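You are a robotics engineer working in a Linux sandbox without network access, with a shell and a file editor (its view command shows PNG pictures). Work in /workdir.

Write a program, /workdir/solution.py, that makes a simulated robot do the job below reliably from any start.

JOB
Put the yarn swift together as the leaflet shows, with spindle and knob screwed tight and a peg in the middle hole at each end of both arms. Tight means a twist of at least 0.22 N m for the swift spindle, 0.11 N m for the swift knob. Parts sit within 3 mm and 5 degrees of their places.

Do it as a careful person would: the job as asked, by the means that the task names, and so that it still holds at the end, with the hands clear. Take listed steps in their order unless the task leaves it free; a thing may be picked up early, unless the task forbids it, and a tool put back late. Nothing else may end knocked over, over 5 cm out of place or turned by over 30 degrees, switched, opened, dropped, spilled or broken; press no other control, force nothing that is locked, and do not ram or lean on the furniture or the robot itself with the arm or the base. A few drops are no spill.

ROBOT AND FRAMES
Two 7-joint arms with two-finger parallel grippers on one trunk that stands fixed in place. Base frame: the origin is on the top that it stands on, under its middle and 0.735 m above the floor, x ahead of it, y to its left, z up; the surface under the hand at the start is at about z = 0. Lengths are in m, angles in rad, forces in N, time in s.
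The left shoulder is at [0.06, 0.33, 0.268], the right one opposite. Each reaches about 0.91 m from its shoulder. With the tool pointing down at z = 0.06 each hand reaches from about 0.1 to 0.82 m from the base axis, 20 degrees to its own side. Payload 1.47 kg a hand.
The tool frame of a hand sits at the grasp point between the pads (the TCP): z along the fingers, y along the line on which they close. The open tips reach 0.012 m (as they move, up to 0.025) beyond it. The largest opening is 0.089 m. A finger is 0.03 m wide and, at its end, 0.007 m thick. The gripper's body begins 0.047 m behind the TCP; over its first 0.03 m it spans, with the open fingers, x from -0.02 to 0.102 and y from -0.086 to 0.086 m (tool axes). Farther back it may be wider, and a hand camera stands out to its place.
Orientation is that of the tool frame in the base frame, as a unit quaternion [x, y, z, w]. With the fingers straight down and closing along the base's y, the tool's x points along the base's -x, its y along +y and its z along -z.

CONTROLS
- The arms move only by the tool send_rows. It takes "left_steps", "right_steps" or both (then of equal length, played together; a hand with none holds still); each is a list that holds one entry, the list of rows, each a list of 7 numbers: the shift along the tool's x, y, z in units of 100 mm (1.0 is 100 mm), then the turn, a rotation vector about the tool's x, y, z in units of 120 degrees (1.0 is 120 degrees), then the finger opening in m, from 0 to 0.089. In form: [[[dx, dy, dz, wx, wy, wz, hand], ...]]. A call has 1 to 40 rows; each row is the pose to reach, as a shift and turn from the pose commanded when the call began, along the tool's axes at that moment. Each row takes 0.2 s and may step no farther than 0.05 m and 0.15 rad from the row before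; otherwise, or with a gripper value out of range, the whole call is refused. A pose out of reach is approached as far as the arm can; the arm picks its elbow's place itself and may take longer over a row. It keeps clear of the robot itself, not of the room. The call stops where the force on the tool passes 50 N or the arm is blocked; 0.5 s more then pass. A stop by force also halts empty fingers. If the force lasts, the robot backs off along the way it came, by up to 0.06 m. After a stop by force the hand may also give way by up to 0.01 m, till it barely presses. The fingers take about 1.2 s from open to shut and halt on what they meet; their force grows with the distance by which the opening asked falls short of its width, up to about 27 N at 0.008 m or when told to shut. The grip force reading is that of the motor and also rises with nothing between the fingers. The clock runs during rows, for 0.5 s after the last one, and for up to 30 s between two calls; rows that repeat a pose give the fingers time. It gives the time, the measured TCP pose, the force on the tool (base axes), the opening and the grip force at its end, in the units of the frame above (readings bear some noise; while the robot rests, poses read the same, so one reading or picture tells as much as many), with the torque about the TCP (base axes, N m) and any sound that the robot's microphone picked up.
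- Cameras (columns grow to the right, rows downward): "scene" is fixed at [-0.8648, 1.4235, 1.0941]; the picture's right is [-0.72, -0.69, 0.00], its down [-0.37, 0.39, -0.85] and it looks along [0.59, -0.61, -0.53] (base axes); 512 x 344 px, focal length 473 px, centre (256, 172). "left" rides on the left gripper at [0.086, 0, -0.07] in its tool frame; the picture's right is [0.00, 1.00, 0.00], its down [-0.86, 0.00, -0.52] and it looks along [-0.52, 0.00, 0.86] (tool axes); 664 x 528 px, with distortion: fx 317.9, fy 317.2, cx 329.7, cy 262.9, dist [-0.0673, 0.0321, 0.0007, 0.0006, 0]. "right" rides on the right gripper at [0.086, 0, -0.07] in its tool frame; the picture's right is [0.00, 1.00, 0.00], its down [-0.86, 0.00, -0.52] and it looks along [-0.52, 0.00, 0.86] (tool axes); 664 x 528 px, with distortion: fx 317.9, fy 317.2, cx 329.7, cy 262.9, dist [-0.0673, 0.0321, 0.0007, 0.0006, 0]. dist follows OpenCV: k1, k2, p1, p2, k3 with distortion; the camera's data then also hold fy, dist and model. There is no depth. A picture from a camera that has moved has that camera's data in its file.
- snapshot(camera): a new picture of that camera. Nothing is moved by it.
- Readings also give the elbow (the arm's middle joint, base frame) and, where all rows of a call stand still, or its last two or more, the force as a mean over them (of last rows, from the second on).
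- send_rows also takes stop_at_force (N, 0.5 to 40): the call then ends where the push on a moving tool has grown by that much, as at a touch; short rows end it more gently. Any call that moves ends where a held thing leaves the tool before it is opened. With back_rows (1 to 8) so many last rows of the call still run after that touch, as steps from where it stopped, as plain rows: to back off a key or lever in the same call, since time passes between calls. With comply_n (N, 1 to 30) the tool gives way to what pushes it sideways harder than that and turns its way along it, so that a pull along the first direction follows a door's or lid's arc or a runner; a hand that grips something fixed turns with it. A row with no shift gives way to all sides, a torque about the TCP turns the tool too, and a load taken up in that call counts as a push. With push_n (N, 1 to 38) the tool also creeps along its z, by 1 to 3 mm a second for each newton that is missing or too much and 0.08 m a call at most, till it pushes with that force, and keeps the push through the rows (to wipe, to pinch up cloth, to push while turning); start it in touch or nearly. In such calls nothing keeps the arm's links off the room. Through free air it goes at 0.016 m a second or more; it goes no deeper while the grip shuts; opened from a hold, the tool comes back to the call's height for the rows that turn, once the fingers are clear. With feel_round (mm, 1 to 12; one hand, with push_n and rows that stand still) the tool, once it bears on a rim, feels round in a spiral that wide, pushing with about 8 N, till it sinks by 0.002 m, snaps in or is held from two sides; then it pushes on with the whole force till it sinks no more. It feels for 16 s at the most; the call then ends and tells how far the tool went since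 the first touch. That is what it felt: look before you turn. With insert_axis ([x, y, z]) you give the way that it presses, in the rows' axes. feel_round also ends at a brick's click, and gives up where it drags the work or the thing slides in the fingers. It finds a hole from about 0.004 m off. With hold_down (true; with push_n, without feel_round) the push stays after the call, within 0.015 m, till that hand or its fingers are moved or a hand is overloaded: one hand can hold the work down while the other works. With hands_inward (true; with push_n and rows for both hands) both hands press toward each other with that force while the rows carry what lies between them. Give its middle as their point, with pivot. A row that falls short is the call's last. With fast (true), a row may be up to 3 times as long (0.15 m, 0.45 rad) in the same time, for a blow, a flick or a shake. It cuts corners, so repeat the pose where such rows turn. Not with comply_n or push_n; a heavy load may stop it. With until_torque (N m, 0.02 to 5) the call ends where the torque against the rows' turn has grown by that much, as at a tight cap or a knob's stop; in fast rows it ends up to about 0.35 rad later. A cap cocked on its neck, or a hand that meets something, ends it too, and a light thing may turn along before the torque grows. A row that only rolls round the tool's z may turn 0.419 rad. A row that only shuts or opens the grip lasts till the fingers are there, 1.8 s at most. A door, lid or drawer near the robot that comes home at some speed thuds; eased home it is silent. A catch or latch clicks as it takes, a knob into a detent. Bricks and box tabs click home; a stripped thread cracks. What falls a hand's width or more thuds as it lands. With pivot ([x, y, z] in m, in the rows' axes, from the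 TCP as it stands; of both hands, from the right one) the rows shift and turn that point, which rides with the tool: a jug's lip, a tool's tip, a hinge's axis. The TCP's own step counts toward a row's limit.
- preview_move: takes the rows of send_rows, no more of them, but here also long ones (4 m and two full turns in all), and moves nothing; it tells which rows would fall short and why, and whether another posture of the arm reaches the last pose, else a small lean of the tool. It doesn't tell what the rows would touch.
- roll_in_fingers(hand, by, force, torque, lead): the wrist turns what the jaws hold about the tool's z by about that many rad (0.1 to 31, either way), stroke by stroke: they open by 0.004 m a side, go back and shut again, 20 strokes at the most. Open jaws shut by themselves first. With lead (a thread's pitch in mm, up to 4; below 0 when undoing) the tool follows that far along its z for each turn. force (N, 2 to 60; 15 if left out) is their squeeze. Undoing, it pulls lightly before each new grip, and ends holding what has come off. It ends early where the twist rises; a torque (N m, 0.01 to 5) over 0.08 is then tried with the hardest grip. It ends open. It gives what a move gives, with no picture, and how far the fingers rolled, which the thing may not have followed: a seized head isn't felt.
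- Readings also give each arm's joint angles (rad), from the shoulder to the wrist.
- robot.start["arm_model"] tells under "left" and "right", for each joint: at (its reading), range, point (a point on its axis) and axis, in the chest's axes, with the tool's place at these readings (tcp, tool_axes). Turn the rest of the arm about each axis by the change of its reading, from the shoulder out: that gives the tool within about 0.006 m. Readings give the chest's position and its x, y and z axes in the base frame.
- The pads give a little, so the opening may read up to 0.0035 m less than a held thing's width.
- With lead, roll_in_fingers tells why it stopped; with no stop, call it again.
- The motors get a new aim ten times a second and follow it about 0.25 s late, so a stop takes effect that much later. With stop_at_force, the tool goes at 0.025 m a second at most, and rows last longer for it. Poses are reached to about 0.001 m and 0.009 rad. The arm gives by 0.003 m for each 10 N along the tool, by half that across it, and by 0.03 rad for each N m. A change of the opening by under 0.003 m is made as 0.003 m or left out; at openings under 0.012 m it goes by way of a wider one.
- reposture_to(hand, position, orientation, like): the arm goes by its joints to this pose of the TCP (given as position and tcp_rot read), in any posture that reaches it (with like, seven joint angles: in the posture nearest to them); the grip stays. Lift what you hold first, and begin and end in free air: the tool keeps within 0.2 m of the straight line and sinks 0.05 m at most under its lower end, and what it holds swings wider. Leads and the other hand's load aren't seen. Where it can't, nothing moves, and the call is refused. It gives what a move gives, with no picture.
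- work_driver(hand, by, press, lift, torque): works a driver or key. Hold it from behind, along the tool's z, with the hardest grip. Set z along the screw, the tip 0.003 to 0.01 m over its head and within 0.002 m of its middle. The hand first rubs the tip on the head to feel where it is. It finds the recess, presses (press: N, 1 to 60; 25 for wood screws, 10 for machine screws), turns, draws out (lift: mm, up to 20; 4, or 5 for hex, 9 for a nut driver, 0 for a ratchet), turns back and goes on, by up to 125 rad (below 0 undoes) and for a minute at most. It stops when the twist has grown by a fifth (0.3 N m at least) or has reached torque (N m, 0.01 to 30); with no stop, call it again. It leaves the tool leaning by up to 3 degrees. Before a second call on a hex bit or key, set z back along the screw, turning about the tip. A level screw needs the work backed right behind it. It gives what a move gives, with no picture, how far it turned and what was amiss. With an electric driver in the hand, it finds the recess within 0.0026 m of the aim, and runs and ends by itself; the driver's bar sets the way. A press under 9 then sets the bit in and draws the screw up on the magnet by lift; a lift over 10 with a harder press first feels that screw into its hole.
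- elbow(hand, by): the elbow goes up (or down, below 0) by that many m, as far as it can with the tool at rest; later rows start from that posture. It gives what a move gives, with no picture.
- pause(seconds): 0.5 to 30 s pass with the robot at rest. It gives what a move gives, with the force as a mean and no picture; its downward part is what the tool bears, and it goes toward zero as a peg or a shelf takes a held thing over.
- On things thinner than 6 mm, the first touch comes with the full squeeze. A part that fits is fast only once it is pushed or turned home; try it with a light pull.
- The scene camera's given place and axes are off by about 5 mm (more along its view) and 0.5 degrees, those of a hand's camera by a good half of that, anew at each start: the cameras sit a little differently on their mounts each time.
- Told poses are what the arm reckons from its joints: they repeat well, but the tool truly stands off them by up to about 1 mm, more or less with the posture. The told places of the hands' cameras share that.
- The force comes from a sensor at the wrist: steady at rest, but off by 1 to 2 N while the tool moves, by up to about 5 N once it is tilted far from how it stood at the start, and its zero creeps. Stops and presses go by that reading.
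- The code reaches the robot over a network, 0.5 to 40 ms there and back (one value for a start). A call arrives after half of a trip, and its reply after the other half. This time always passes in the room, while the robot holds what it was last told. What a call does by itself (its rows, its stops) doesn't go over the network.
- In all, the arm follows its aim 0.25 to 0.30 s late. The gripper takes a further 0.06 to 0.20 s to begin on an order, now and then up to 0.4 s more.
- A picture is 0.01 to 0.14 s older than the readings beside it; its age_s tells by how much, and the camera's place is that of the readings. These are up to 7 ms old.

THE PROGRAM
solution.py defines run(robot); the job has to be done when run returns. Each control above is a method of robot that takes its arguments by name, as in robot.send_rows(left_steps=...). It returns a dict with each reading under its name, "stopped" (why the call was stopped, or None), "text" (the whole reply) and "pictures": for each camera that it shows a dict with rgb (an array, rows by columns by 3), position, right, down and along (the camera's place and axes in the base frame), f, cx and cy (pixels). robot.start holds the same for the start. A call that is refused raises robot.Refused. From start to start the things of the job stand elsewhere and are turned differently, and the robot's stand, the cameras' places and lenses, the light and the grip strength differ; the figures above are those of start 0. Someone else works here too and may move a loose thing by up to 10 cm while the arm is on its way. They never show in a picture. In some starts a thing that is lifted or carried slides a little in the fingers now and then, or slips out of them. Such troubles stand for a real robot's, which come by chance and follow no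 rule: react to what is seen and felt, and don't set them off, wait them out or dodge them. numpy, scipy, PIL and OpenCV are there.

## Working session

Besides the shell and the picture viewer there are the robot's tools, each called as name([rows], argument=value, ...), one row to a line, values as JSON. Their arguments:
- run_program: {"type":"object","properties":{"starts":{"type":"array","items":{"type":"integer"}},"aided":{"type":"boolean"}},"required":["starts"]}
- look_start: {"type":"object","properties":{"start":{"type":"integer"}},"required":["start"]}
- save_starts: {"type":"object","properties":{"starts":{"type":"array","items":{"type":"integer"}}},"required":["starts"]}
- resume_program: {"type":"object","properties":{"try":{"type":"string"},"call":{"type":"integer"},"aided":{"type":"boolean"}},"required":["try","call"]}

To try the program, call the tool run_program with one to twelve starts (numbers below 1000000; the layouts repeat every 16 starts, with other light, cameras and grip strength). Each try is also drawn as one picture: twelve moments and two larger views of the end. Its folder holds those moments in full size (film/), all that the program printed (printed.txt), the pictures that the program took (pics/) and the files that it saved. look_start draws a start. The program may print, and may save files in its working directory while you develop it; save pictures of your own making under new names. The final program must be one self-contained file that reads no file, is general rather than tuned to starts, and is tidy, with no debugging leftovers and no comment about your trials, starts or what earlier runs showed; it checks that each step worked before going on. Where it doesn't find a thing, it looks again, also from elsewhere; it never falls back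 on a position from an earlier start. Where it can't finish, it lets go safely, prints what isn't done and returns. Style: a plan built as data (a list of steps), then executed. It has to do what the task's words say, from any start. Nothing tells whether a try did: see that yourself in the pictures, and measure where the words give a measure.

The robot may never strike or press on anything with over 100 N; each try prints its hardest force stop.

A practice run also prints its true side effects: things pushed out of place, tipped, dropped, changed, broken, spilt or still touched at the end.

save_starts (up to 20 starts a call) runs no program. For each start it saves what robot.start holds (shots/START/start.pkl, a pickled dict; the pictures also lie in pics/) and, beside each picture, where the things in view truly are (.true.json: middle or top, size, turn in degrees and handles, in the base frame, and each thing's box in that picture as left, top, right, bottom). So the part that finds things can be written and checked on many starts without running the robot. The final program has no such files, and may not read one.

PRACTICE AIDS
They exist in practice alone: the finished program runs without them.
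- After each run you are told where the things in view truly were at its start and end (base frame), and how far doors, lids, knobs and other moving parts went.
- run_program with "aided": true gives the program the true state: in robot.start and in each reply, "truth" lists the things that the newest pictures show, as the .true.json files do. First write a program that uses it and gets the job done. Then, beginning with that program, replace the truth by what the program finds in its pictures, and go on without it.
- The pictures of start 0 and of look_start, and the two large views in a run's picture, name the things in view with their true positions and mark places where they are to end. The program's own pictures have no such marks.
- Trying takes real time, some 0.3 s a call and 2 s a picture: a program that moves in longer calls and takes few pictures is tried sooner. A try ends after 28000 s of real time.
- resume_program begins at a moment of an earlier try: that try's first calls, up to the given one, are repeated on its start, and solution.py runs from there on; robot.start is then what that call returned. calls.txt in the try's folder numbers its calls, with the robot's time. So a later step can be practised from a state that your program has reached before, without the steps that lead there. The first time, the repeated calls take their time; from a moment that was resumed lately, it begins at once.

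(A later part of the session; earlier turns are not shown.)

```bash
cd /workdir && cat src/e_work.py src/d_hand.py
```

```text
# ---------------------------------------------------------------- handling parts

YAWS = np.arange(24) * PI / 12
TIP = finger_reach(0.0)
HOVER = 0.05    # how far above a grasp the hand stops to look
PITCHES = (0, -0.25, 0.25, -0.42, 0.42, -0.55, 0.55, 0.75, 0.95)
# The height at which a standing part is gripped, and how far the finger tips go beyond that.
GRIP_POINTS = {RING: (0.004, 0.003), KNOB: (0.008, 0.003), SPINDLE: (0.008, 0.003), PEG: (0.08, 0.022)}
SLIDES = [pose((x, 0, z), (0, turn, 0)) for x, z, turn in box((-0.007, 0, 0.007), (0, 0.006), (-0.15, 0, 0.15))]


@dataclass
class Option:
    """A tool pose that would serve for something."""
    cost: float
    hand: Hand
    tcp: np.ndarray
    above: float = HOVER        # the height from which the hand comes down to it
    opening: float = None       # of the fingers, if it is to change
    part: Part = None           # that is to be gripped
    direct: bool = False        # whether the part can go from this grip straight to its place

    @property
    def hover(self):
        return shift(z=self.above) @ self.tcp

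    def like(self, other):
        return self.hand is other.hand and close(self.tcp, other.tcp)


def grips(part):
    """Ways to take a part as it lies: the tool's pose, how much higher it may stand, its drawback, if it is direct."""
    shape, frame, axis = part.shape, part.pose, part.pose[:3, 2]
    if shape.length:
        along = pose(part.middle, (0, 0, heading(frame[:3, 0]))) @ about(y=-math.asin(frame[2, 0]))
        for end, (offset, drawback) in itertools.product((0, PI), ((0.038, 0), (0.055, 0.5), (0.0, 0.2))):
            yield (along @ about(z=end) @ shift(offset, 0, TIP + 0.003 - shape.height / 2) @ tool(0), 0.006, drawback,
                   offset > 0 and tilt(frame) < 0.25)
    elif axis[2] > 0.6:
        (height, beyond), leaning = GRIP_POINTS[shape], tilt(frame) > 0.09
        centre = apply(frame, [(0, 0, height)])[0]
        for yaw, pitch in itertools.product(heading(axis) + np.array([0, PI]) if leaning else YAWS, PITCHES):
            for offset in (0,) if shape is PEG else (0.011,) if pitch > 0.6 else (0, -0.008, 0.008):
                square = not leaning and abs(pitch) + 30 * abs(offset) < (0.5 if shape is RING else 0.1)
                yield (pose(centre) @ tool(yaw, pitch) @ shift(offset, 0, beyond - TIP), 0.0035,
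                       abs(pitch) + 20 * abs(offset), shape is PEG or square)
    else:
        centre = apply(frame, [(0, 0, 0.05 if shape is PEG else shape.height / 2)])[0]
        for end, pitch in itertools.product((PI, 0), PITCHES):
            slope = math.asin(axis[2]) - pitch      # of the tool, once the part is upright
            yield (pose(centre) @ tool(heading(axis) + end, pitch) @ shift(z=-0.014), 0.012, 3 * abs(slope - 0.35),
                   end == PI and 0.2 < slope < 0.6 and shape is not KNOB)


def pinched(part):
    """A part's pose in the tool's frame, once the closing pads have centred and squared it."""
    axis = part.pose[:3, 1 if part.shape.length else 2]
    wanted = axis * ((0, 1, 0) if part.shape.length else (1, 0, 1))
    return pose(part.middle * (1, 0, 1), np.cross(axis, wanted / norm(wanted))) @ shift(*-part.middle) @ part.pose


def turns(shape):
    """The turns about its axis that leave a part looking the same."""
    return [about(z=yaw) for yaw in ((0, PI) if shape.length else YAWS)]


def in_the_way(part, bar):
    """Whether a loose part lies under a bar's place, or so near it that the fingers would find no room."""
    return bar.gap(part.skin(), 2) < 0.008 or bar.gap([part.middle], 2) < part.shape.width / 2 + 0.03


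class Bench:
    """The two hands at the table: seeing, taking and setting down."""

    def __init__(self, robot, parts):
        self.scene = Scene(parts)
        self.parts = self.scene.parts
        self.left, self.right = self.hands = [Hand(robot, side) for side in SHOULDERS]

    def other(self, hand):
        return self.left if hand is self.right else self.right

    def mounted(self):
        return [part for part in self.scene.known() if part.base]

    # Getting about

    def route(self, hand, goal):
        for margin in (0.014, 0.001):
            terrain = Terrain(self.scene, margin, *filter(None, [hand.load]), extra=self.other(hand).solids())
            if poses := hand.route(goal, terrain):
                return poses
        raise Setback(f'the {hand.side} hand has no clear way')

    def park(self, hand):
        """Move a hand out to its side, unless it is holding something."""
        rest = hand.unpolar(0.42, 1.4 * hand.outward, 0.33, -PI)
        if hand.opening > 0 and apart(hand.tcp, rest)[0] > 0.03:
            hand.play(self.route(hand, rest))

    def travel(self, hand, goal):
        self.park(self.other(hand))
        hand.play(self.route(hand, goal))

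    def first_in_reach(self, options, what, failed=()):
        """The cheapest of the options that the arm can reach, leaving out those like one that has failed."""
        failed = list(failed)
        for option in sorted((each for each in options if each.cost < math.inf), key=lambda each: each.cost):
            if len(failed) < 150 and not any(map(option.like, failed)):
                hand = option.hand
                self.park(self.other(hand))
                with contextlib.suppress(Setback):
                    if hand.reaches(self.route(hand, option.hover) + [option.tcp], option.opening or hand.opening):
                        return option
                failed.append(option)
        raise Setback(f'no hand has a free way {what}')

    # Seeing

    def survey(self, radius=0.37):
        """Pictures of the whole table, by hand."""
        views = {}
        for hand in self.hands:
            for azimuth in (1.15, 0.4, -0.35, -1.1):
                self.travel(hand, hand.unpolar(radius, azimuth * hand.outward, 0.33, -PI) @ about(y=0.1))
                views.setdefault(hand, []).append(hand.look())
        return views

    def calibrate(self, hand, foot, views):
        """Find how the camera sits on the hand, by looking at the foot from all round."""
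        azimuth = heading(foot.middle - hand.shoulder)
        for twist, height in ((-2.6, 0.2), (-0.8, 0.1), (-2.2, 0.075), (-3.8, 0.075), (-5.3, 0.1)):
            self.travel(hand, shift(*foot.middle[:2], height) @ tool(azimuth + twist))
            views = views + [hand.look()]
        hand.mount[:] = 0
        found = fit([foot.at(squared(foot))], views, FLAT, reach=14, mount=hand.mount)
        if min(found.share(view=len(views) - k) for k in range(1, 6)) < 0.3 or found.quality < 0.7:
            hand.mount[:] = 0
            raise Setback(f'the {hand.side} camera does not see the {foot.name} in the same place from all sides')

    def locate(self, part, hand):
        """Measure a loose part from where the hand stands; if it is not where it was, look farther and farther."""
        views = [hand.look()]
        found = measure(part, views, self.scene.known(part), reach=14)
        if found.quality < 0.7:
            nearby = self.scene.search(part, views, around=part.middle, radius=0.15)
            found = nearby if nearby and nearby.quality > found.quality else found
        if found.quality > 0.55:
            part.pose = found.pose
        else:
            self.seek(part)

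    def overlook(self, place):
        """Two pictures of a place, from well above it."""
        hand = min(self.hands, key=lambda hand: abs(norm((place - hand.shoulder)[:2]) - 0.33))
        radius, azimuth = hand.polar(pose(place))[:2]
        views = []
        for turn in (-0.2, 0.2):
            self.travel(hand, hand.unpolar(np.clip(radius + 0.03, 0.27, 0.55), azimuth + turn, 0.26, -PI + 2 * turn))
            views.append(hand.look())
        return views

    def seek(self, part):
        """Find a part that is missing: first from above its last place, then all over the table."""
        found, part.astray = None, False
        if part.pose is not None:
            last, part.pose = part.middle, None
            found = self.scene.search(part, self.overlook(last), around=last)
        for radius in (0.3, 0.45):
            found = found or self.scene.search(part, sum(self.survey(radius).values(), []))
        if found is None:
            raise Setback(f'the {part.name} is nowhere to be seen')
        part.pose = found.pose

    def sight_swift(self, views, moves=(np.eye(4),)):
        """Measure where the swift stands and how its arms are swung.  Moves are guesses at how it was shifted."""
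        parts = [part for part in self.mounted() if part.shape is not PEG]
        pegs = [(part, inv(part.base.pose) @ part.pose) for part in self.mounted() if part.shape is PEG]

        def attempt(move, swing):
            guess = [part.at(move @ part.pose @ about(z=swing * (part.shape in ARMS))) for part in parts]
            return fit(guess, views, LEVEL, swing=0.1, reach=14, others=self.scene.known(*parts))

        found = max((attempt(move, 0) for move in moves), key=Fit.share)
        if found.share() < 0.6 and any(part.shape in ARMS for part in parts):
            found = max([found] + [attempt(moves[0], swing) for swing in np.arange(-0.75, 0.8, 0.1)], key=Fit.share)
        if found.share() < 0.45:
            raise Setback('the swift is not seen where it stood')
        for part, fitted in zip(parts, found.parts):
            part.pose = fitted.pose
        for peg, offset in pegs:
            peg.pose = peg.base.pose @ offset

    def find_swift(self):
        """Look for the swift from above, also some way from where it stood."""
        foot = self.parts['lower foot']
        views = self.overlook(foot.middle)
        try:
            self.sight_swift(views)
        except Setback:
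            loose = Scene([part for part in self.scene.known() if not part.base], self.scene.board)
            moves = [frame @ about(z=yaw) @ inv(foot.pose) for yaw in np.arange(4) * PI / 2
                     for frame in loose.candidates(foot, UPRIGHT, views, foot.middle, 0.15)]
            self.sight_swift(views, [np.eye(4)] + [move for move in moves if move[0, 0] > 0.7])

    def sight_load(self, hand, view):
        """Measure how the load sits in the fingers; it is taken to have slid only where that fits clearly better."""
        load, pads = hand.load, hand.tcp @ shift(z=0.015)

        def attempt(slide, slack):
            guess = load.at(pads @ slide @ inv(pads) @ load.pose)
            return fit([guess], [view], slack, pads, reach=11, others=self.scene.known(load))

        found = attempt(np.eye(4), IN_FINGERS)
        slid = max((attempt(slide, SLIDING) for slide in (SLIDES if found.quality < 0.75 else [np.eye(4)])),
                   key=lambda each: each.quality)
        found = slid if slid.quality > found.quality + 0.15 else found
        if found.share() < 0.3:
            raise Setback(f'the {load.name} is not seen in the fingers as it was taken')
        load.pose, hand.grip = found.pose, inv(hand.tcp) @ found.pose

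    def in_place(self, part, views):
        """Whether a mounted part is seen where it belongs."""
        found = fit([part], views, IN_PLACE, reach=8, others=self.scene.known(part))
        return found.share() > 0.4 and apart(found.pose, part.pose)[0] < 0.003 and tilt(found.pose) < 0.07

    # Taking and setting down

    def grasp_options(self, part, seat, hands):
        terrain, options = Terrain(self.scene, 0.003, part), []
        seats = np.array([(part.pose if seat is None else seat) @ turn for turn in turns(part.shape)])
        for tcp, spare, drawback, direct in grips(part):
            for gap, cramped in ((0.018, 0), (0.009, 0.6)):
                opening = round(part.shape.width + gap + 0.004 * (part.shape is PEG), 3)
                points = np.vstack([gripper_points(opening), gripper_points(part.shape.width)])
                rise = max(0.0008 - terrain.clearance(apply(tcp, points)), 0)
                if rise <= spare:
                    break
            else:
                continue
            tcp = shift(z=rise) @ tcp
            for hand in hands:
                cost = hand.strain(tcp)
                if cost < math.inf:
                    onward = min(hand.strain(each) for each in seats @ inv(part.pose) @ tcp) if direct else math.inf
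                    distance, angle = apart(hand.aim, shift(z=HOVER) @ tcp)
                    cost += drawback + cramped + 100 * rise + min(onward, 4) + min(10 * distance + angle, 0.5)
                    options.append(Option(cost, hand, tcp, opening=opening, part=part, direct=onward < 4))
        return options

    def pick(self, part, hands, seat=None, alike=()):
        """Pick the part up, in a grip from which it can go to its seat if there is one.

        If one of the alike parts is easier to take, the two change names.
        """
        if part.pose is None or part.astray:
            self.seek(part)
        what, failed = f'to the {part.name}', []
        for _ in range(6):
            options = [option for each in (part, *alike) for option in self.grasp_options(each, seat, hands)]
            planned = self.first_in_reach(options, what, failed)
            part.pose, planned.part.pose, hand = planned.part.pose, part.pose, planned.hand
            self.travel(hand, planned.hover)
            hand.set_opening(planned.opening)
            self.locate(part, hand)
            options = [each for each in self.grasp_options(part, seat, [hand]) if close(each.hover, hand.aim)]
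            try:
                grasp = self.first_in_reach(options, what)
            except Setback:
                failed.append(planned)
                continue
            hand.set_opening(grasp.opening)
            self.close_on(hand, part, grasp.tcp)
            hand.rise(0.02, step=0.005)
            return grasp
        raise Setback(f'no grasp on the {part.name} holds good at a close look')

    def close_on(self, hand, part, tcp):
        """Come down round the part, see that it is still there, and grip it."""
        hand.descend(tcp, f'the {part.name}')
        found = fit([part], [hand.look()], BETWEEN_FINGERS, shift(*part.middle), reach=8, others=self.scene.known(part))
        if found.share() < 0.3 or apart(found.pose, part.pose)[0] > 0.005:
            raise Setback(f'the {part.name} is not between the fingers')
        opening = hand.opening
        hand.set_opening(0.0)
        if not -0.004 < hand.width - part.shape.width < 0.005:
            width = hand.width
            hand.set_opening(opening)
            raise Setback(f'the fingers closed to {width * 1000:.0f} mm, which is not the width of the {part.name}')
        hand.load, hand.grip, hand.taken_at = part, pinched(part.at(inv(hand.tcp) @ found.pose)), hand.tcp

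    def release(self, hand):
        hand.load = None
        hand.set_opening(round(hand.width + 0.014, 3))

    def laying_options(self, hand):
        """Ways to lay the load, level or tilted as it was taken, on a spot of the board that the swift will not need."""
        part, terrain = hand.load, Terrain(self.scene, 0.018, hand.load)
        body = np.vstack([hand.body(), gripper_points(round(hand.width + 0.014, 3))])
        site = [Part('arm', LOWER_ARM, self.parts['lower foot'].pose @ about(z=yaw)) for yaw in (0, PI / 2)]
        taken = part.at(hand.taken_at @ hand.grip)
        level = part.at(squared(taken, dip=0))
        yaws = YAWS[::3] - heading(taken.pose[:3, 0]) * bool(part.shape.length)
        spots = apply(self.scene.board.pose, box(np.arange(-0.4, 0.41, 0.04), np.arange(-0.11, 0.12, 0.037), (0,)))
        for drawback, lying in enumerate([level] if close(level.pose, taken.pose) else [level, taken]):
            centred = shift(*-lying.middle[:2], BOARD_TOP - apply(lying.pose, part.shape.corners)[:, 2].min()) @ lying.pose
            for spot, yaw in itertools.product(spots, yaws):
                laid = part.at(pose(spot, (0, 0, yaw)) @ centred)
                tcp = laid.pose @ inv(hand.grip)
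                strain = hand.strain(tcp)
                if (strain < math.inf and terrain.clearance(apply(tcp, body)) > -0.003
                        and not any(in_the_way(laid, arm) for arm in site) and self.scene.off_board(laid.skin()).max() < 0):
                    distance, angle = apart(hand.aim, tcp)
                    crowding = 20 * max(0.28 - min(norm((spot - each)[:2]) for each in SHOULDERS.values()), 0)
                    yield Option(2 * drawback + strain + crowding + 3 * distance + 0.2 * angle, hand, tcp, 0.025)

    def set_down(self, hand):
        """Put the load out of the hand: a standing peg back into its hole, anything else on a free spot."""
        part = hand.load
        if part.shape is PEG and tilt(hand.taken_at @ hand.grip) < 0.6:
            spot = Option(0, hand, hand.taken_at, 0.025)
        else:
            spot = self.first_in_reach(self.laying_options(hand), f'to set the {part.name} down')
        self.travel(hand, spot.hover)
        hand.lower(spot.tcp[2, 3] - 0.008, 3, 0.002)
        self.release(hand)
        part.pose = squared(part.at(spot.tcp @ hand.grip))
        hand.rise(HOVER)
        self.locate(part, hand)

    def fetch(self, part, seat, hands):
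        """Get the part into a hand that can seat it; set it down and take it anew if the first grip will not do."""
        alike = [each for each in self.scene.known(part) if each.shape is part.shape and not each.base]
        for _ in range(3):
            grasp = self.pick(part, hands, seat, alike)
            if grasp.direct:
                return grasp.hand
            self.set_down(grasp.hand)
        raise Setback(f'the {part.name} cannot be gripped so that it reaches its place')
# ---------------------------------------------------------------- room to move

GRIPPER_BOXES = [((-0.02, 0.102), (-0.05, 0.05), (-0.077, -0.047)), ((-0.04, 0.11), (-0.06, 0.06), (-0.12, -0.077)),
                 ((-0.06, -0.04), (-0.025, 0.025), (-0.125, -0.077)), ((-0.05, 0.05), (-0.06, 0.06), (-0.3, -0.12))]
FULL_OPENING = 0.089


@functools.lru_cache
def gripper_points(opening):
    return np.vstack([surface(sides, 0.008) for sides in finger_boxes(opening)]
                     + [surface(sides, 0.017) for sides in GRIPPER_BOXES])


def drawn_back(frame, distance):
    """A tool pose moved out to that distance from the nearer arm's base; a leaning tool goes out backward."""
    offset = min(((frame[:3, 3] - each)[:2] for each in SHOULDERS.values()), key=norm)
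    way = 0.2 * offset / norm(offset) - frame[:2, 2] * (frame[:2, 2] @ offset < 0)
    return shift(*way / norm(way) * max(distance - norm(offset), 0)) @ frame


class Terrain:
    """The heights of all that stands on the table, each thing widened by a margin."""
    ORIGIN, SIZE = np.array([-0.4, -1.1]), np.array([700, 1100])

    def __init__(self, scene, margin, *without, extra=()):
        self.scene = scene
        solids = [apply(part.pose, corners) for part in scene.known(*without) for corners, _ in part.shape.solids]
        heights = np.zeros(self.SIZE[::-1], np.float32)
        for solid in sorted([*solids, *STANDS, *extra], key=lambda solid: solid[:, 2].max()):
            fill(heights, solid, self.ORIGIN, solid[:, 2].max())
        self.heights = cv2.dilate(heights, disc(2 * margin))

    def clearance(self, points):
        """The least height of the points over what is under them."""
        if self.scene.board is None:
            return points[..., 2].min(-1) - LEAFLET_TOP
        cells = ((points[..., :2] - self.ORIGIN) / CELL).round().astype(int).clip(0, self.SIZE - 1)
        floor = np.maximum(self.scene.ground(points), self.scene.leaflet(points))
        return (points[..., 2] - np.maximum(floor, self.heights[cells[..., 1], cells[..., 0]])).min(-1)


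# ---------------------------------------------------------------- a hand

TWIST_RANGE = (-2 * PI + 0.25, -0.25)   # of the tool's yaw against the arm's azimuth
GIVE = np.array([0.00015, 0.00015, 0.0003])     # how the arm yields along the tool's axes, per N


class Hand:
    """One arm with its gripper and camera.  aim is the commanded pose, tcp the measured one."""

    def __init__(self, robot, side):
        self.robot, self.side, self.shoulder = robot, side, SHOULDERS[side]
        self.outward = 1 if side == 'left' else -1
        self.mount = np.zeros(6)
        self.load = self.grip = self.taken_at = None    # the part held, its pose in the tool's frame, the tool's then
        self.read(robot.start)
        self.aim, self.opening = self.tcp, FULL_OPENING

    def read(self, reply):
        def reading(name):
            return np.array(reply[f'{self.side}_{name}'])
        self.tcp = pose(reading('position'), Rotation.from_quat(reading('tcp_rot')).as_rotvec())
        self.force, self.torque, self.width = reading('wrist_force'), reading('ft_torque'), float(reading('width'))
        self.twist = self.outward * reading('joint angles')[6] - PI

    def look(self):
        reply = self.robot.snapshot(camera=self.side)
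        return View(reply['pictures'][self.side], self.mount, self.tcp, self.width)

    # Poses round the shoulder: radius, azimuth, height, twist, and the tool's lean about two level axes.

    def polar(self, frame, twist=-PI):
        offset = frame[:3, 3] - self.shoulder
        azimuth = heading(offset)
        turned = about(z=-azimuth) @ frame @ DOWN
        leaning = lean(turned[:3, 2])
        yaw = heading((pose(turn=-leaning) @ turned)[:3, 0])
        return np.array([norm(offset[:2]), azimuth, frame[2, 3], twist + wrap(yaw - twist), *leaning[:2]])

    def unpolar(self, radius, azimuth, height, twist, lean_x=0.0, lean_y=0.0):
        return (shift(*self.shoulder[:2], height) @ about(z=azimuth) @ shift(radius)
                @ about(lean_x, lean_y) @ tool(twist))

    def arc(self, start, end):
        change = end - start
        length = norm([change[0], change[1] * max(start[0], end[0]), change[2]])
        turn = (norm(change[4:]) + abs(change[1] + change[3])
                + abs(change[1]) * max(norm(start[4:]), norm(end[4:])))
        count = math.ceil(max(length / 0.04, turn / 0.13) - 1e-6)
        return [self.unpolar(*(start + change * k / count)) for k in range(1, count + 1)]

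    def strain(self, frame):
        """A guess at how awkward a pose is for the arm; infinite where it is plainly out of reach."""
        points = apply(frame, [(0, -0.03, -0.09), (0, 0.03, -0.09), (0, 0, -0.3)])     # the palm's sides, the wrist
        room = min((norm((points - each)[:, :2], axis=1) - (0.128, 0.128, 0.178)).min() for each in SHOULDERS.values())
        stretch, twist = norm(points[2] - self.shoulder), self.polar(frame)[3]
        if room < 0 or stretch > 0.725 or not TWIST_RANGE[0] < twist < TWIST_RANGE[1]:
            return math.inf
        return max(0.07 - room, 0) * 10 + max(stretch - 0.6, 0) * 8 + 0.02 * (twist + PI) ** 2

    def body(self, sag=0.0):
        """Points of the gripper and its load, which may sag that far to either side, in the tool's frame."""
        if self.load is None:
            return gripper_points(self.opening)
        return np.vstack([gripper_points(round(self.width, 3))]
                         + [self.load.at(about(y=angle) @ self.grip).skin() for angle in {-sag, sag}])

    def solids(self):
        return [apply(self.tcp, box(*sides)) for sides in GRIPPER_BOXES + finger_boxes(self.width)]

    def ways(self, start, end, terrain, keep_out):
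        """Ways between two polar poses, as (height, stops), that do their turning that far from the arms' bases."""
        body = self.body(sag=0.1)
        first, last = (self.polar(drawn_back(self.unpolar(*each), keep_out), each[3]) for each in (start, end))
        swept = np.eye(6)[3] * (last[1] - first[1])
        for detour in ([], [np.r_[first[:3], last[3:]] + swept], [np.r_[last[:3], first[3:]] - swept],
                       [np.r_[0.36, (first[1:] + last[1:]) / 2]]):
            if all(TWIST_RANGE[0] < each[3] < TWIST_RANGE[1] for each in detour):
                stops = np.array([start, first, *detour, last, end]) * (1, 1, 0, 1, 1, 1)
                needs = [0.018 - terrain.clearance(apply(np.array([self.unpolar(*a)] + self.arc(a, b)), body)).min()
                         for a, b in zip(stops, stops[1:])]
                stops[:, 2] = np.max([needs[:1] + needs, needs + needs[-1:],
                                      [start[2]] * 2 + [min(start[2], end[2])] * len(detour) + [end[2]] * 2], axis=0)
                yield max(needs) + 0.02 * len(detour), [start, *stops, end]

    def route(self, goal, terrain):
        """Poses to the goal, if there is a way: straight up, across as low as the terrain allows, and straight down."""
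        start, end = self.polar(self.aim, self.twist), self.polar(goal)
        far = norm((self.aim - goal)[:2, 3]) > 0.05 or norm(end[3:] - start[3:]) > 0.5
        for keep_out in (0.27 * far, 0):
            ways = itertools.islice(self.ways(start, end, terrain, keep_out), None if far else 1)
            height, stops = min(ways, key=lambda way: way[0])
            if height < 0.4:
                return [each for a, b in zip(stops, stops[1:]) for each in self.arc(a, b)] + [goal]
        return []

    def rows(self, poses, opening):
        rows, last = [], np.zeros(3)
        for step in inv(self.aim) @ np.array(poses):
            turn = turn_of(step)
            last = min((turn * (1 + laps * 2 * PI / max(norm(turn), 1e-9)) for laps in (0, -1, 1, -2)),
                       key=lambda each: norm(each - last))
            rows.append([*map(float, step[:3, 3] / 0.1), *map(float, last / (2 * PI / 3)), float(opening)])
        return {self.side + '_steps': [rows]}

    def reaches(self, poses, opening):
        poses = poses[::-math.ceil(len(poses) / 36)][::-1]
        try:
            return self.robot.preview_move(**self.rows(poses, opening))['text'].startswith('every row is in reach')
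        except self.robot.Refused:
            return False

    def send(self, poses, **options):
        """One call through the poses.  Returns whether it was stopped."""
        reply = self.robot.send_rows(**self.rows(poses, self.opening), **options)
        self.read(reply)
        (distance, angle), (miss, turn_miss) = apart(self.aim, poses[-1]), apart(poses[-1], self.tcp)
        lost = reply['stopped'] or miss > 0.005 or turn_miss > 0.05
        trust = 1.0 if lost else min(1.0, 10 * distance + angle)
        self.aim = between(poses[-1], self.tcp, trust)
        if self.load is not None:
            self.load.pose = self.tcp @ self.grip
            if self.width < self.load.shape.width - 0.007:
                part, self.load = self.load, None
                part.astray = True
                raise Setback(f'the {part.name} slipped out of the {self.side} hand')
        return bool(reply['stopped'])

    def play(self, poses):
        """Go through the poses in free air and come to rest."""
        poses = poses + poses[-1:] * 2
        for k in range(0, len(poses), 22):
            chunk = poses[k:k + 22]
            if self.send(chunk) or apart(self.tcp, chunk[-1])[0] > 0.012 or apart(self.tcp, chunk[-1])[1] > 0.1:
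                raise Setback(f'the {self.side} hand was held up on its way')

    def glide(self, goal, step=0.03):
        self.play(line(self.aim, goal, step))

    def rise(self, by, step=0.02):
        self.glide(shift(z=by) @ self.aim, step)

    def lower(self, height, force, step):
        """Go straight down to that height, or till the force grows by that much.  Returns whether it touched."""
        goal = shift(z=height - self.aim[2, 3]) @ self.aim
        poses = line(self.aim, goal, step)
        for k in range(0, len(poses), 40):
            if self.send(poses[k:k + 40], stop_at_force=force):
                self.aim = shift(z=self.tcp[2, 3] - height) @ goal
                return True
        return False

    def descend(self, goal, what):
        """Go over the goal and straight down to it, round something; a touch at the very end is no matter."""
        self.glide(shift(z=self.aim[2, 3] - goal[2, 3]) @ goal)
        if self.lower(goal[2, 3], 5, 0.004):
            if self.tcp[2, 3] > goal[2, 3] + 0.003:
                raise Setback(f'the fingers met something on their way down to {what}')
            self.rise(0.002)

    def circle(self, centre, first, last):
        """Go once round a pose, on a level spiral from the first radius to the last."""
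        shares = np.linspace(0, 1, 7 + round(2500 * (first + last)))
        places = (first + shares * (last - first)) * np.exp(2j * PI * shares)
        self.send([shift(place.real, place.imag) @ centre for place in (*places, places[-1])])

    def roll(self, angle, step, **options):
        """Turn about the tool's axis, clockwise from above.  Returns whether it was stopped."""
        count = min(math.ceil(abs(angle) / step), 40)
        return self.send([self.aim @ about(z=angle * k / count) for k in range(1, count + 1)], **options)

    def set_opening(self, opening):
        if opening != self.opening:
            self.opening = opening
            self.send([self.aim])

    def ease(self, free_force):
        """Give way till the force reads as it did in free air."""
        axes = self.tcp[:3, :3]
        self.send([shift(*axes @ (GIVE * ((self.force - free_force) @ axes))) @ self.aim] * 2)
        self.aim = self.tcp
```

```bash
cd /workdir && cat src/a_geom.py src/c_find.py
```

```text
"""Put the yarn swift together.

The hand cameras find the parts and measure them by fitting their known outlines to the pictures.
Grasps and paths are checked against a height map of what was seen, and every fit is made by feel.
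PLAN, at the end of the file, lists the steps; run() carries them out.  Units: m, rad, N, N m.
"""
import contextlib
import functools
import itertools
import math
from dataclasses import dataclass, replace

import cv2
import numpy as np
from scipy.spatial.transform import Rotation

PI = math.pi
inv = np.linalg.inv
norm = np.linalg.norm


class Setback(Exception):
    """Something did not go as meant; the message tells what was seen or felt."""


# ---------------------------------------------------------------- poses (4 x 4 matrices)

def pose(place=(0, 0, 0), turn=(0, 0, 0)):
    result = np.eye(4)
    result[:3, :3] = cv2.Rodrigues(np.array(turn, float))[0]
    result[:3, 3] = place
    return result


def shift(x=0.0, y=0.0, z=0.0):
    return pose((x, y, z))


def about(x=0.0, y=0.0, z=0.0):
    return pose(turn=(x, y, z))


def apply(frame, points):
    """Points given in a frame, or in each of a stack of frames, as seen from outside."""
    return np.asarray(points) @ np.swapaxes(frame[..., :3, :3], -1, -2) + frame[..., None, :3, 3]


def placed(frame, place):
    return shift(*(place - frame[:3, 3])) @ frame


def turn_of(frame):
    return Rotation.from_matrix(frame[:3, :3]).as_rotvec()


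def apart(a, b):
    """Distance and angle between two poses."""
    return norm(a[:3, 3] - b[:3, 3]), norm(turn_of(inv(a) @ b))


def close(a, b):
    distance, angle = apart(a, b)
    return distance < 0.012 and angle < 0.12


def wrap(angle, period=2 * PI):
    return (angle + period / 2) % period - period / 2


def heading(vector):
    return math.atan2(vector[1], vector[0])


def lean(axis):
    """The shortest turn that takes the vertical to this axis."""
    pivot = np.array([-axis[1], axis[0], 0.0])
    size = norm(pivot)
    return pivot / size * math.atan2(size, axis[2]) if size > 1e-9 else np.array([PI * (axis[2] < 0), 0, 0])


def tilt(frame):
    return norm(lean(frame[:3, 2]))


def levelled(frame, share=1.0):
    """The frame with that share of its tilt taken out."""
    return placed(pose(turn=-share * lean(frame[:3, 2])) @ frame, frame[:3, 3])


DOWN = about(y=PI)


def tool(yaw, pitch=0.0):
    """The tool pointing down; a negative pitch leans the wrist toward the camera's side."""
    return about(z=yaw) @ about(y=pitch) @ DOWN


def between(start, end, share):
    return shift(*share * (end - start)[:3, 3]) @ start @ about(*share * turn_of(inv(start) @ end))


def line(start, end, step, turn_step=0.13):
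    """Poses along the straight way from one pose to another."""
    distance, angle = apart(start, end)
    count = max(1, math.ceil(distance / step), math.ceil(angle / turn_step))
    return [between(start, end, k / count) for k in range(1, count + 1)]


# ---------------------------------------------------------------- the parts

# A paint is two colour directions; going into a thing, the colour grows along one of them.
PAINTS = {
    'red': ((1.0, -1.2, 0.0), (1.0, -1.2, 0.0)),
    'pale': ((0.4, 0.9, -0.6), (0.4, 0.9, -0.6)),
    'white': ((0.0, 0.1, 0.9), (-0.8, 0.0, 0.8)),
    'steel': ((0.0, 0.2, 0.6), (-0.8, 0.0, 0.6)),
    'green': ((-0.9, 0.4, 0.0), (-0.9, 0.4, 0.0)),
    'bore': ((-0.4, -0.4, -0.2), (-0.4, -0.4, -0.2)),
    'crease': ((0.4, 0.3, 0.1), (-0.4, -0.3, -0.1)),
}


def box(xs, ys, zs):
    return np.array(list(itertools.product(xs, ys, zs)), float)


def surface(sides, spacing):
    """Points all over the faces of a box."""
    points = box(*(np.linspace(*side, math.ceil(abs(side[1] - side[0]) / spacing) + 1) for side in sides))
    return points[((points == points.min(0)) | (points == points.max(0))).any(1)]


def circle(radius, z, x=0.0, count=36):
    angles = np.arange(count) * 2 * PI / count
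    return np.column_stack([x + radius * np.cos(angles), radius * np.sin(angles), np.full(count, z)])


def lathe(*profile):
    return np.vstack([circle(radius, z) for radius, z in profile])


@dataclass(frozen=True, eq=False)
class Shape:
    """A part, upright as in the finished swift, with its origin in the middle of the face it sits on."""
    solids: tuple           # convex pieces: (corners, paint)
    bores: tuple = ()       # holes seen from above: (x, z, radius), the middle one first
    width: float = 0.0      # between the fingers
    height: float = 0.0     # of the piece that is gripped
    length: float = 0.0     # of a bar, along x; 0 for a round part
    notch_up: bool = False

    @property
    def corners(self):
        return np.vstack([corners for corners, _ in self.solids])

    def skin(self):
        """Points all over the part."""
        pieces = []
        for corners, _ in self.solids:
            points = surface(np.column_stack([corners.min(0), corners.max(0)]), 0.012)
            if not self.length:
                points[:, :2] /= (norm(points[:, :2], axis=1, keepdims=True) / corners[:, 0].max()).clip(1)
            pieces.append(points)
        return np.vstack(pieces)


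def bar(length, width, height, paint, notch_up, bore, peg_holes=()):
    sides, gap = (-width / 2, width / 2), width / 2 + 0.0004
    whole, notched = ((0, height / 2), (height / 2, height))[::1 if notch_up else -1]
    solids = [box((end * gap, end * length / 2), sides, notched) for end in (-1, 1)]
    solids.append(box((-length / 2, length / 2), sides, whole))
    bores = [(0.0, height / 2 if notch_up else height, bore)]
    bores += [(end * x, height, 0.00515) for end in (-1, 1) for x in peg_holes]
    return Shape(tuple((solid, paint) for solid in solids), tuple(bores), width, height, length, notch_up)


PEG_HOLES = (0.109, 0.145, 0.181)
LOWER_FOOT = bar(0.24, 0.032, 0.022, 'red', True, 0.0035)
UPPER_FOOT = bar(0.24, 0.032, 0.022, 'red', False, 0.0043)
LOWER_ARM = bar(0.4, 0.028, 0.018, 'pale', True, 0.0043, PEG_HOLES)
UPPER_ARM = bar(0.4, 0.028, 0.018, 'pale', False, 0.0043, PEG_HOLES)
ARMS = (LOWER_ARM, UPPER_ARM)
RING = Shape(((lathe((0.0144, 0), (0.015, 0.0006), (0.015, 0.0074), (0.0144, 0.008)), 'white'),),
             ((0.0, 0.007, 0.0043),), 0.03, 0.008)
KNOB = Shape(((lathe((0.014, 0), (0.016, 0.002), (0.016, 0.022), (0.014, 0.024)), 'red'),), (), 0.032, 0.024)
SPINDLE = Shape(((lathe((0.0157, 0), (0.017, 0.0013), (0.017, 0.0231), (0.0157, 0.0244)), 'red'),
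                 (lathe((0.0022, -0.0165), (0.0032, -0.0155), (0.0032, 0)), 'steel'),
                 (lathe((0.0034, 0.0244), (0.0034, 0.068), (0.0024, 0.069)), 'steel')), (), 0.034, 0.0244)
PEG = Shape(((lathe((0.008, 0), (0.008, 0.079)), 'red'),
             (lathe((0.0094, 0), (0.0094, 0.009), (0.008, 0.013)), 'red'),
             (lathe((0.008, 0.0737), (0.0099, 0.079), (0.0099, 0.0833), (0.0089, 0.085)), 'red'),
             (lathe((0.0034, -0.016), (0.0049, -0.0145), (0.0049, 0)), 'red')), (), 0.016, 0.085)
BOARD_TOP, RACK_TOP, LEAFLET_TOP = 0.009, 0.027, 0.275
BOARD = Shape(((box((-0.46, 0.46), (-0.15, 0.15), (0, BOARD_TOP)), 'green'),), (), 0.3, BOARD_TOP, 0.92)
RACK = Shape(((box((-0.09, 0.09), (-0.016, 0.016), (0, 0.018)), 'pale'),), (), 0.032, 0.018, 0.18)
BLOCK = Shape(((box((-0.018, 0.018), (-0.018, 0.018), (0, 0.018)), 'pale'),), ((0.0, 0.018, 0.0045),),
              0.036, 0.018, 0.036)


@dataclass(eq=False)
class Part:
    name: str
    shape: Shape
    pose: np.ndarray = None     # None while it is not known
    base: 'Part' = None         # what it is mounted on; None while it is loose
    astray: bool = False        # whether pose is only where it was lost

    @property
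    def middle(self):
        return apply(self.pose, [(0, 0, self.shape.height / 2)])[0]

    def at(self, frame):
        return replace(self, pose=frame)

    def skin(self):
        return apply(self.pose, self.shape.skin)

    def gap(self, points, axes=3):
        """How far the nearest of the points lies from the box round the part; with 2 axes, as seen from above."""
        local, corners = apply(inv(self.pose), points), self.shape.corners
        return norm((local - local.clip(corners.min(0), corners.max(0)))[:, :axes], axis=1).min()
# ---------------------------------------------------------------- finding things

CELL = 0.002    # of the maps
UPRIGHT, LYING = np.eye(4), about(y=PI / 2)
SPINDLE_DIP = 0.28      # the spindle lies on its collar alone, or also on its tip
RESTS = {SPINDLE: [LYING], PEG: [UPRIGHT, LYING], KNOB: [UPRIGHT, LYING]}


def disc(diameter):
    cells = int(diameter / CELL) | 1
    return cv2.getStructuringElement(cv2.MORPH_ELLIPSE, (cells, cells))


def spread(views, points):
    """What the views show at a grid of points, as maps of how red, green, white and hole-like it is there."""
    total, weights = np.zeros((4, *points.shape[:2]), np.float32), np.full(points.shape[:2], 1e-3, np.float32)
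    for view in views:
        clear = view.free.copy()
        for solid in STANDS:
            view.paint(clear, np.minimum(solid, (1, 1, 0.105)), 0)
        pixels, depth = view.project(points), view.depth(points)
        weight = (view.sample(clear, pixels) * (depth > 0.03) / (depth ** 2 + 0.01)).astype(np.float32)
        if weight.any():
            red, green, blue = np.log(np.moveaxis(view.sample(view.image, pixels), -1, 0) + 3)
            total += weight * np.stack([((red - green - 0.22) / 0.15).clip(0, 1) * (blue - green > -0.85),
                                        ((green - red - 0.02) / 0.08).clip(0, 1) * (green > blue),
                                        cv2.morphologyEx(blue, cv2.MORPH_TOPHAT, disc(0.042)).clip(0, 0.5) * 2,
                                        cv2.morphologyEx(green, cv2.MORPH_BLACKHAT, disc(0.016)).clip(0, 0.7) / 0.7])
            weights += weight
    maps = dict(zip(('red', 'green', 'white', 'bore'), total / weights))
    return dict(maps, steel=maps['white'])


def grid(low, high):
    """Points at height 0; rows go along y and columns along x."""
    x, y = np.meshgrid(np.arange(low[0], high[0], CELL), np.arange(low[1], high[1], CELL))
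    return np.stack([x, y, np.zeros_like(x)], -1)


def fill(image, corners, origin, value):
    """Draw the plan of a convex solid into a map whose first cell lies at origin."""
    cells = ((corners[:, :2] - origin) / CELL * 16).round().astype(np.int32)
    cv2.fillConvexPoly(image, cv2.convexHull(cells), value, shift=4)


def templates(shape, frame):
    """Kernels, by kind of map, that answer to the shape lying so, with its middle over the origin."""
    half = math.ceil(np.abs(apply(frame, shape.corners)[:, :2]).max() / CELL) + 6
    masks, whole = {}, np.zeros((2 * half + 1,) * 2, np.uint8)
    for corners, paint in shape.solids:
        for mask in (masks.setdefault(paint, np.zeros_like(whole)), whole):
            fill(mask, apply(frame, corners), -half * CELL, 1)
    margins = {paint: cv2.dilate(mask, disc(0.018)) * (1 - whole) for paint, mask in masks.items()}
    if shape.bores and frame[2, 2] > 0.9:
        masks['bore'] = np.zeros_like(whole)
        for x, z, radius in shape.bores:
            fill(masks['bore'], apply(frame, circle(radius - 0.0015, z, x)), -half * CELL, 1)
        margins['bore'] = whole * (1 - cv2.dilate(masks['bore'], disc(0.008)))
    return {paint: (mask / mask.sum() - 0.8 * margins[paint] / margins[paint].sum()).astype(np.float32)
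            for paint, mask in masks.items() if paint != 'pale'}


def squared(part, dip=SPINDLE_DIP):
    """The nearest pose in which the part stands or lies squarely on the table, the board or the rack."""
    up = part.pose[2, :3]
    if part.shape.length or abs(up[2]) > 0.7:
        rest = np.sign(up) * (np.abs(up) == np.abs(up).max())
    else:
        rest = up * (1, 1, 0) + (0, 0, -dip * (part.shape is SPINDLE and up[2] < -dip / 2))
    frame = pose(part.middle, -lean(part.pose[:3, :3] @ rest)) @ shift(*-part.middle) @ part.pose
    if part.shape is PEG and rest[2] > 0.5:
        return shift(z=RACK_TOP - frame[2, 3]) @ frame
    lowest = apply(frame, part.shape.corners)[:, 2].min()
    return shift(z=BOARD_TOP * (lowest > BOARD_TOP / 2) - lowest) @ frame


def measure(part, views, others=(), reach=8):
    """The best fit of a loose part near its pose; it is taken to lean only where that fits clearly better."""
    def attempt(frame, slack, span):
        guess = part.at(frame)
        return fit([guess], views, slack, shift(*guess.middle), reach=span, others=others)

    in_hole = part.shape is PEG and tilt(part.pose) < 0.6
    leaning = STANDING if in_hole else LEANING
    free, retries = attempt(part.pose, leaning, reach), []
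    if 0.2 < free.quality < 0.8 and part.shape.length:
        retries = [squared(free.parts[0]) @ shift(x) for x in (-0.016, -0.008, 0.008, 0.016)]
    elif 0.2 < free.quality < 0.8 and part.shape in (RING, KNOB):
        retries = [pose(free.parts[0].middle, (0.55 * math.cos(way), 0.55 * math.sin(way), 0))
                   @ shift(z=-part.shape.height / 2) for way in np.arange(6) * PI / 3]
    elif free.quality < 0.6 and in_hole:
        retries = [levelled(part.pose) @ about(size * math.cos(way), size * math.sin(way))
                   for size in (0.15, 0.3) for way in np.arange(12) * PI / 6]
    free = max([free] + [attempt(frame, leaning, 6) for frame in retries], key=lambda each: each.quality)
    square = attempt(squared(free.parts[0]), FLAT, 6)
    return square if square.quality > free.quality - (0.02 if part.shape.length else 0.08) else free


class Scene:
    """What is known of the table: the board and the things on and around it."""

    def __init__(self, parts, board=None):
        self.parts = {part.name: part for part in parts}
        self.board = board

    def known(self, *without):
        return [part for part in self.parts.values()
                if part.pose is not None and part.name not in [other.name for other in without]]

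    def off_board(self, points):
        """How far points lie outside the board's edge; below 0 on the board."""
        local = apply(inv(self.board.pose), points)
        return (np.abs(local[..., :2]) - (BOARD.length / 2, BOARD.width / 2)).max(-1)

    def ground(self, points):
        return BOARD_TOP * (self.off_board(points) < 0)

    def leaflet(self, points):
        """The height to keep above for the leaflet, which leans back from the board's far edge."""
        local = apply(inv(self.board.pose), points)
        beyond = local[..., 1] - BOARD.width / 2 - 0.012
        return (beyond * 1.4).clip(0, LEAFLET_TOP) * (np.abs(local[..., 0]) < 0.36)

    def find_board(self, views):
        """The board's x runs along it to the right, and its y away from the robot."""
        points = grid((-0.2, -0.9), (0.8, 0.9)) + (0, 0, BOARD_TOP)
        green = cv2.morphologyEx((spread(views, points)['green'] > 0.5).astype(np.uint8), cv2.MORPH_OPEN, disc(0.02))
        _, patches, sizes, _ = cv2.connectedComponentsWithStats(cv2.dilate(green, disc(0.07)))
        cells = points[(patches == sizes[1:, cv2.CC_STAT_AREA].argmax() + 1) & (green > 0)] if green.any() else []
        if len(cells) * CELL ** 2 < 0.3 * BOARD.length * BOARD.width:
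            raise Setback('the green board is not in the pictures')
        middle, size, angle = cv2.minAreaRect(cells[:, :2].astype(np.float32))
        yaw = wrap(math.radians(angle) + PI / 2 * (size[0] < size[1]) + PI / 2, PI) - PI / 2
        guess = Part('board', BOARD, pose((*middle, 0), (0, 0, yaw)))
        self.board = fit([guess], views, FLAT, reach=14, others=self.known()).parts[0]

    def candidates(self, part, rest, views, around, radius):
        """Poses, best first, at which the maps look like the part resting so."""
        area = apply(self.board.pose, box((-0.68, 0.68), (-0.45, 0.3), (0,)))[:, :2]
        low, high = area.min(0), area.max(0)
        if around is not None:
            margin = radius + part.shape.length / 2 + 0.05
            low, high = np.maximum(low, around[:2] - margin), np.minimum(high, around[:2] + margin)
        if (high - low).min() < 0.05:
            return []
        points, frame = grid(low, high), rest @ shift(z=-part.shape.height / 2)
        frame = shift(z=-apply(frame, part.shape.corners)[:, 2].min()) @ frame
        floor, upright = self.ground(points), rest[2, 2] > 0.9
        feature = part.shape.bores[-1][1] if part.shape.bores else 0.93 * part.shape.height
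        level = apply(frame, [(0, 0, feature if upright else part.shape.height / 2)])[0, 2]
        maps = spread(views, points + (floor + level)[..., None] * (0, 0, 1))
        taken = (self.leaflet(points) > 0.02).astype(np.uint8)
        for other in self.known(part):
            for corners, _ in other.shape.solids:
                fill(taken, apply(other.pose, corners), low, 1)
        extent = norm(apply(frame, part.shape.corners)[:, :2], axis=1).max()
        if part.shape.length:
            yaws = np.arange(0, PI, 0.006 / extent)
        else:
            yaws = [0.0] if abs(rest[2, 2]) > 0.9 else np.arange(0, 2 * PI, 0.008 / extent)
        best, which = np.full(floor.shape, -9.0, np.float32), np.zeros(floor.shape)
        maps = {paint: each * (1 - taken) for paint, each in maps.items()}
        for yaw in yaws:
            score = sum(cv2.filter2D(maps[paint], -1, kernel, borderType=cv2.BORDER_CONSTANT)
                        for paint, kernel in templates(part.shape, about(z=yaw) @ frame).items())
            which[score > best] = yaw
            best = np.maximum(best, score)
        peaks = (best == cv2.dilate(best, disc(0.03))) & (best > 0.2) & (taken == 0)
        if around is not None:
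            peaks &= norm(points[..., :2] - around[:2], axis=2) < radius
        order = np.argsort(2 * self.off_board(points[peaks]).clip(0) - best[peaks])[:8]
        return [pose(point + (0, 0, z), (0, 0, yaw)) @ frame
                for point, z, yaw in zip(points[peaks][order], floor[peaks][order], which[peaks][order])]

    def search(self, part, views, around=None, radius=0.2):
        """The best fit of the part in the views, however it rests; None if it is not there."""
        others, best = self.known(part), None
        rests = RESTS.get(part.shape, [UPRIGHT])
        for frame in (frame for rest in rests for frame in self.candidates(part, rest, views, around, radius)):
            guess = part.at(frame)
            near = sorted((view for view in views if view.shows(view.project(guess.middle)[None, None]).all()),
                          key=lambda view: norm(view.camera[:3, 3] - guess.middle))[:3]
            found = measure(guess.at(squared(guess)), near, others, 6)
            if found.quality > (best.quality if best else 0.55) and all(
                    other.gap([found.parts[0].middle]) > 0 for other in others):
                best = found
                if best.quality > 0.88:
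                    break
        return best
```

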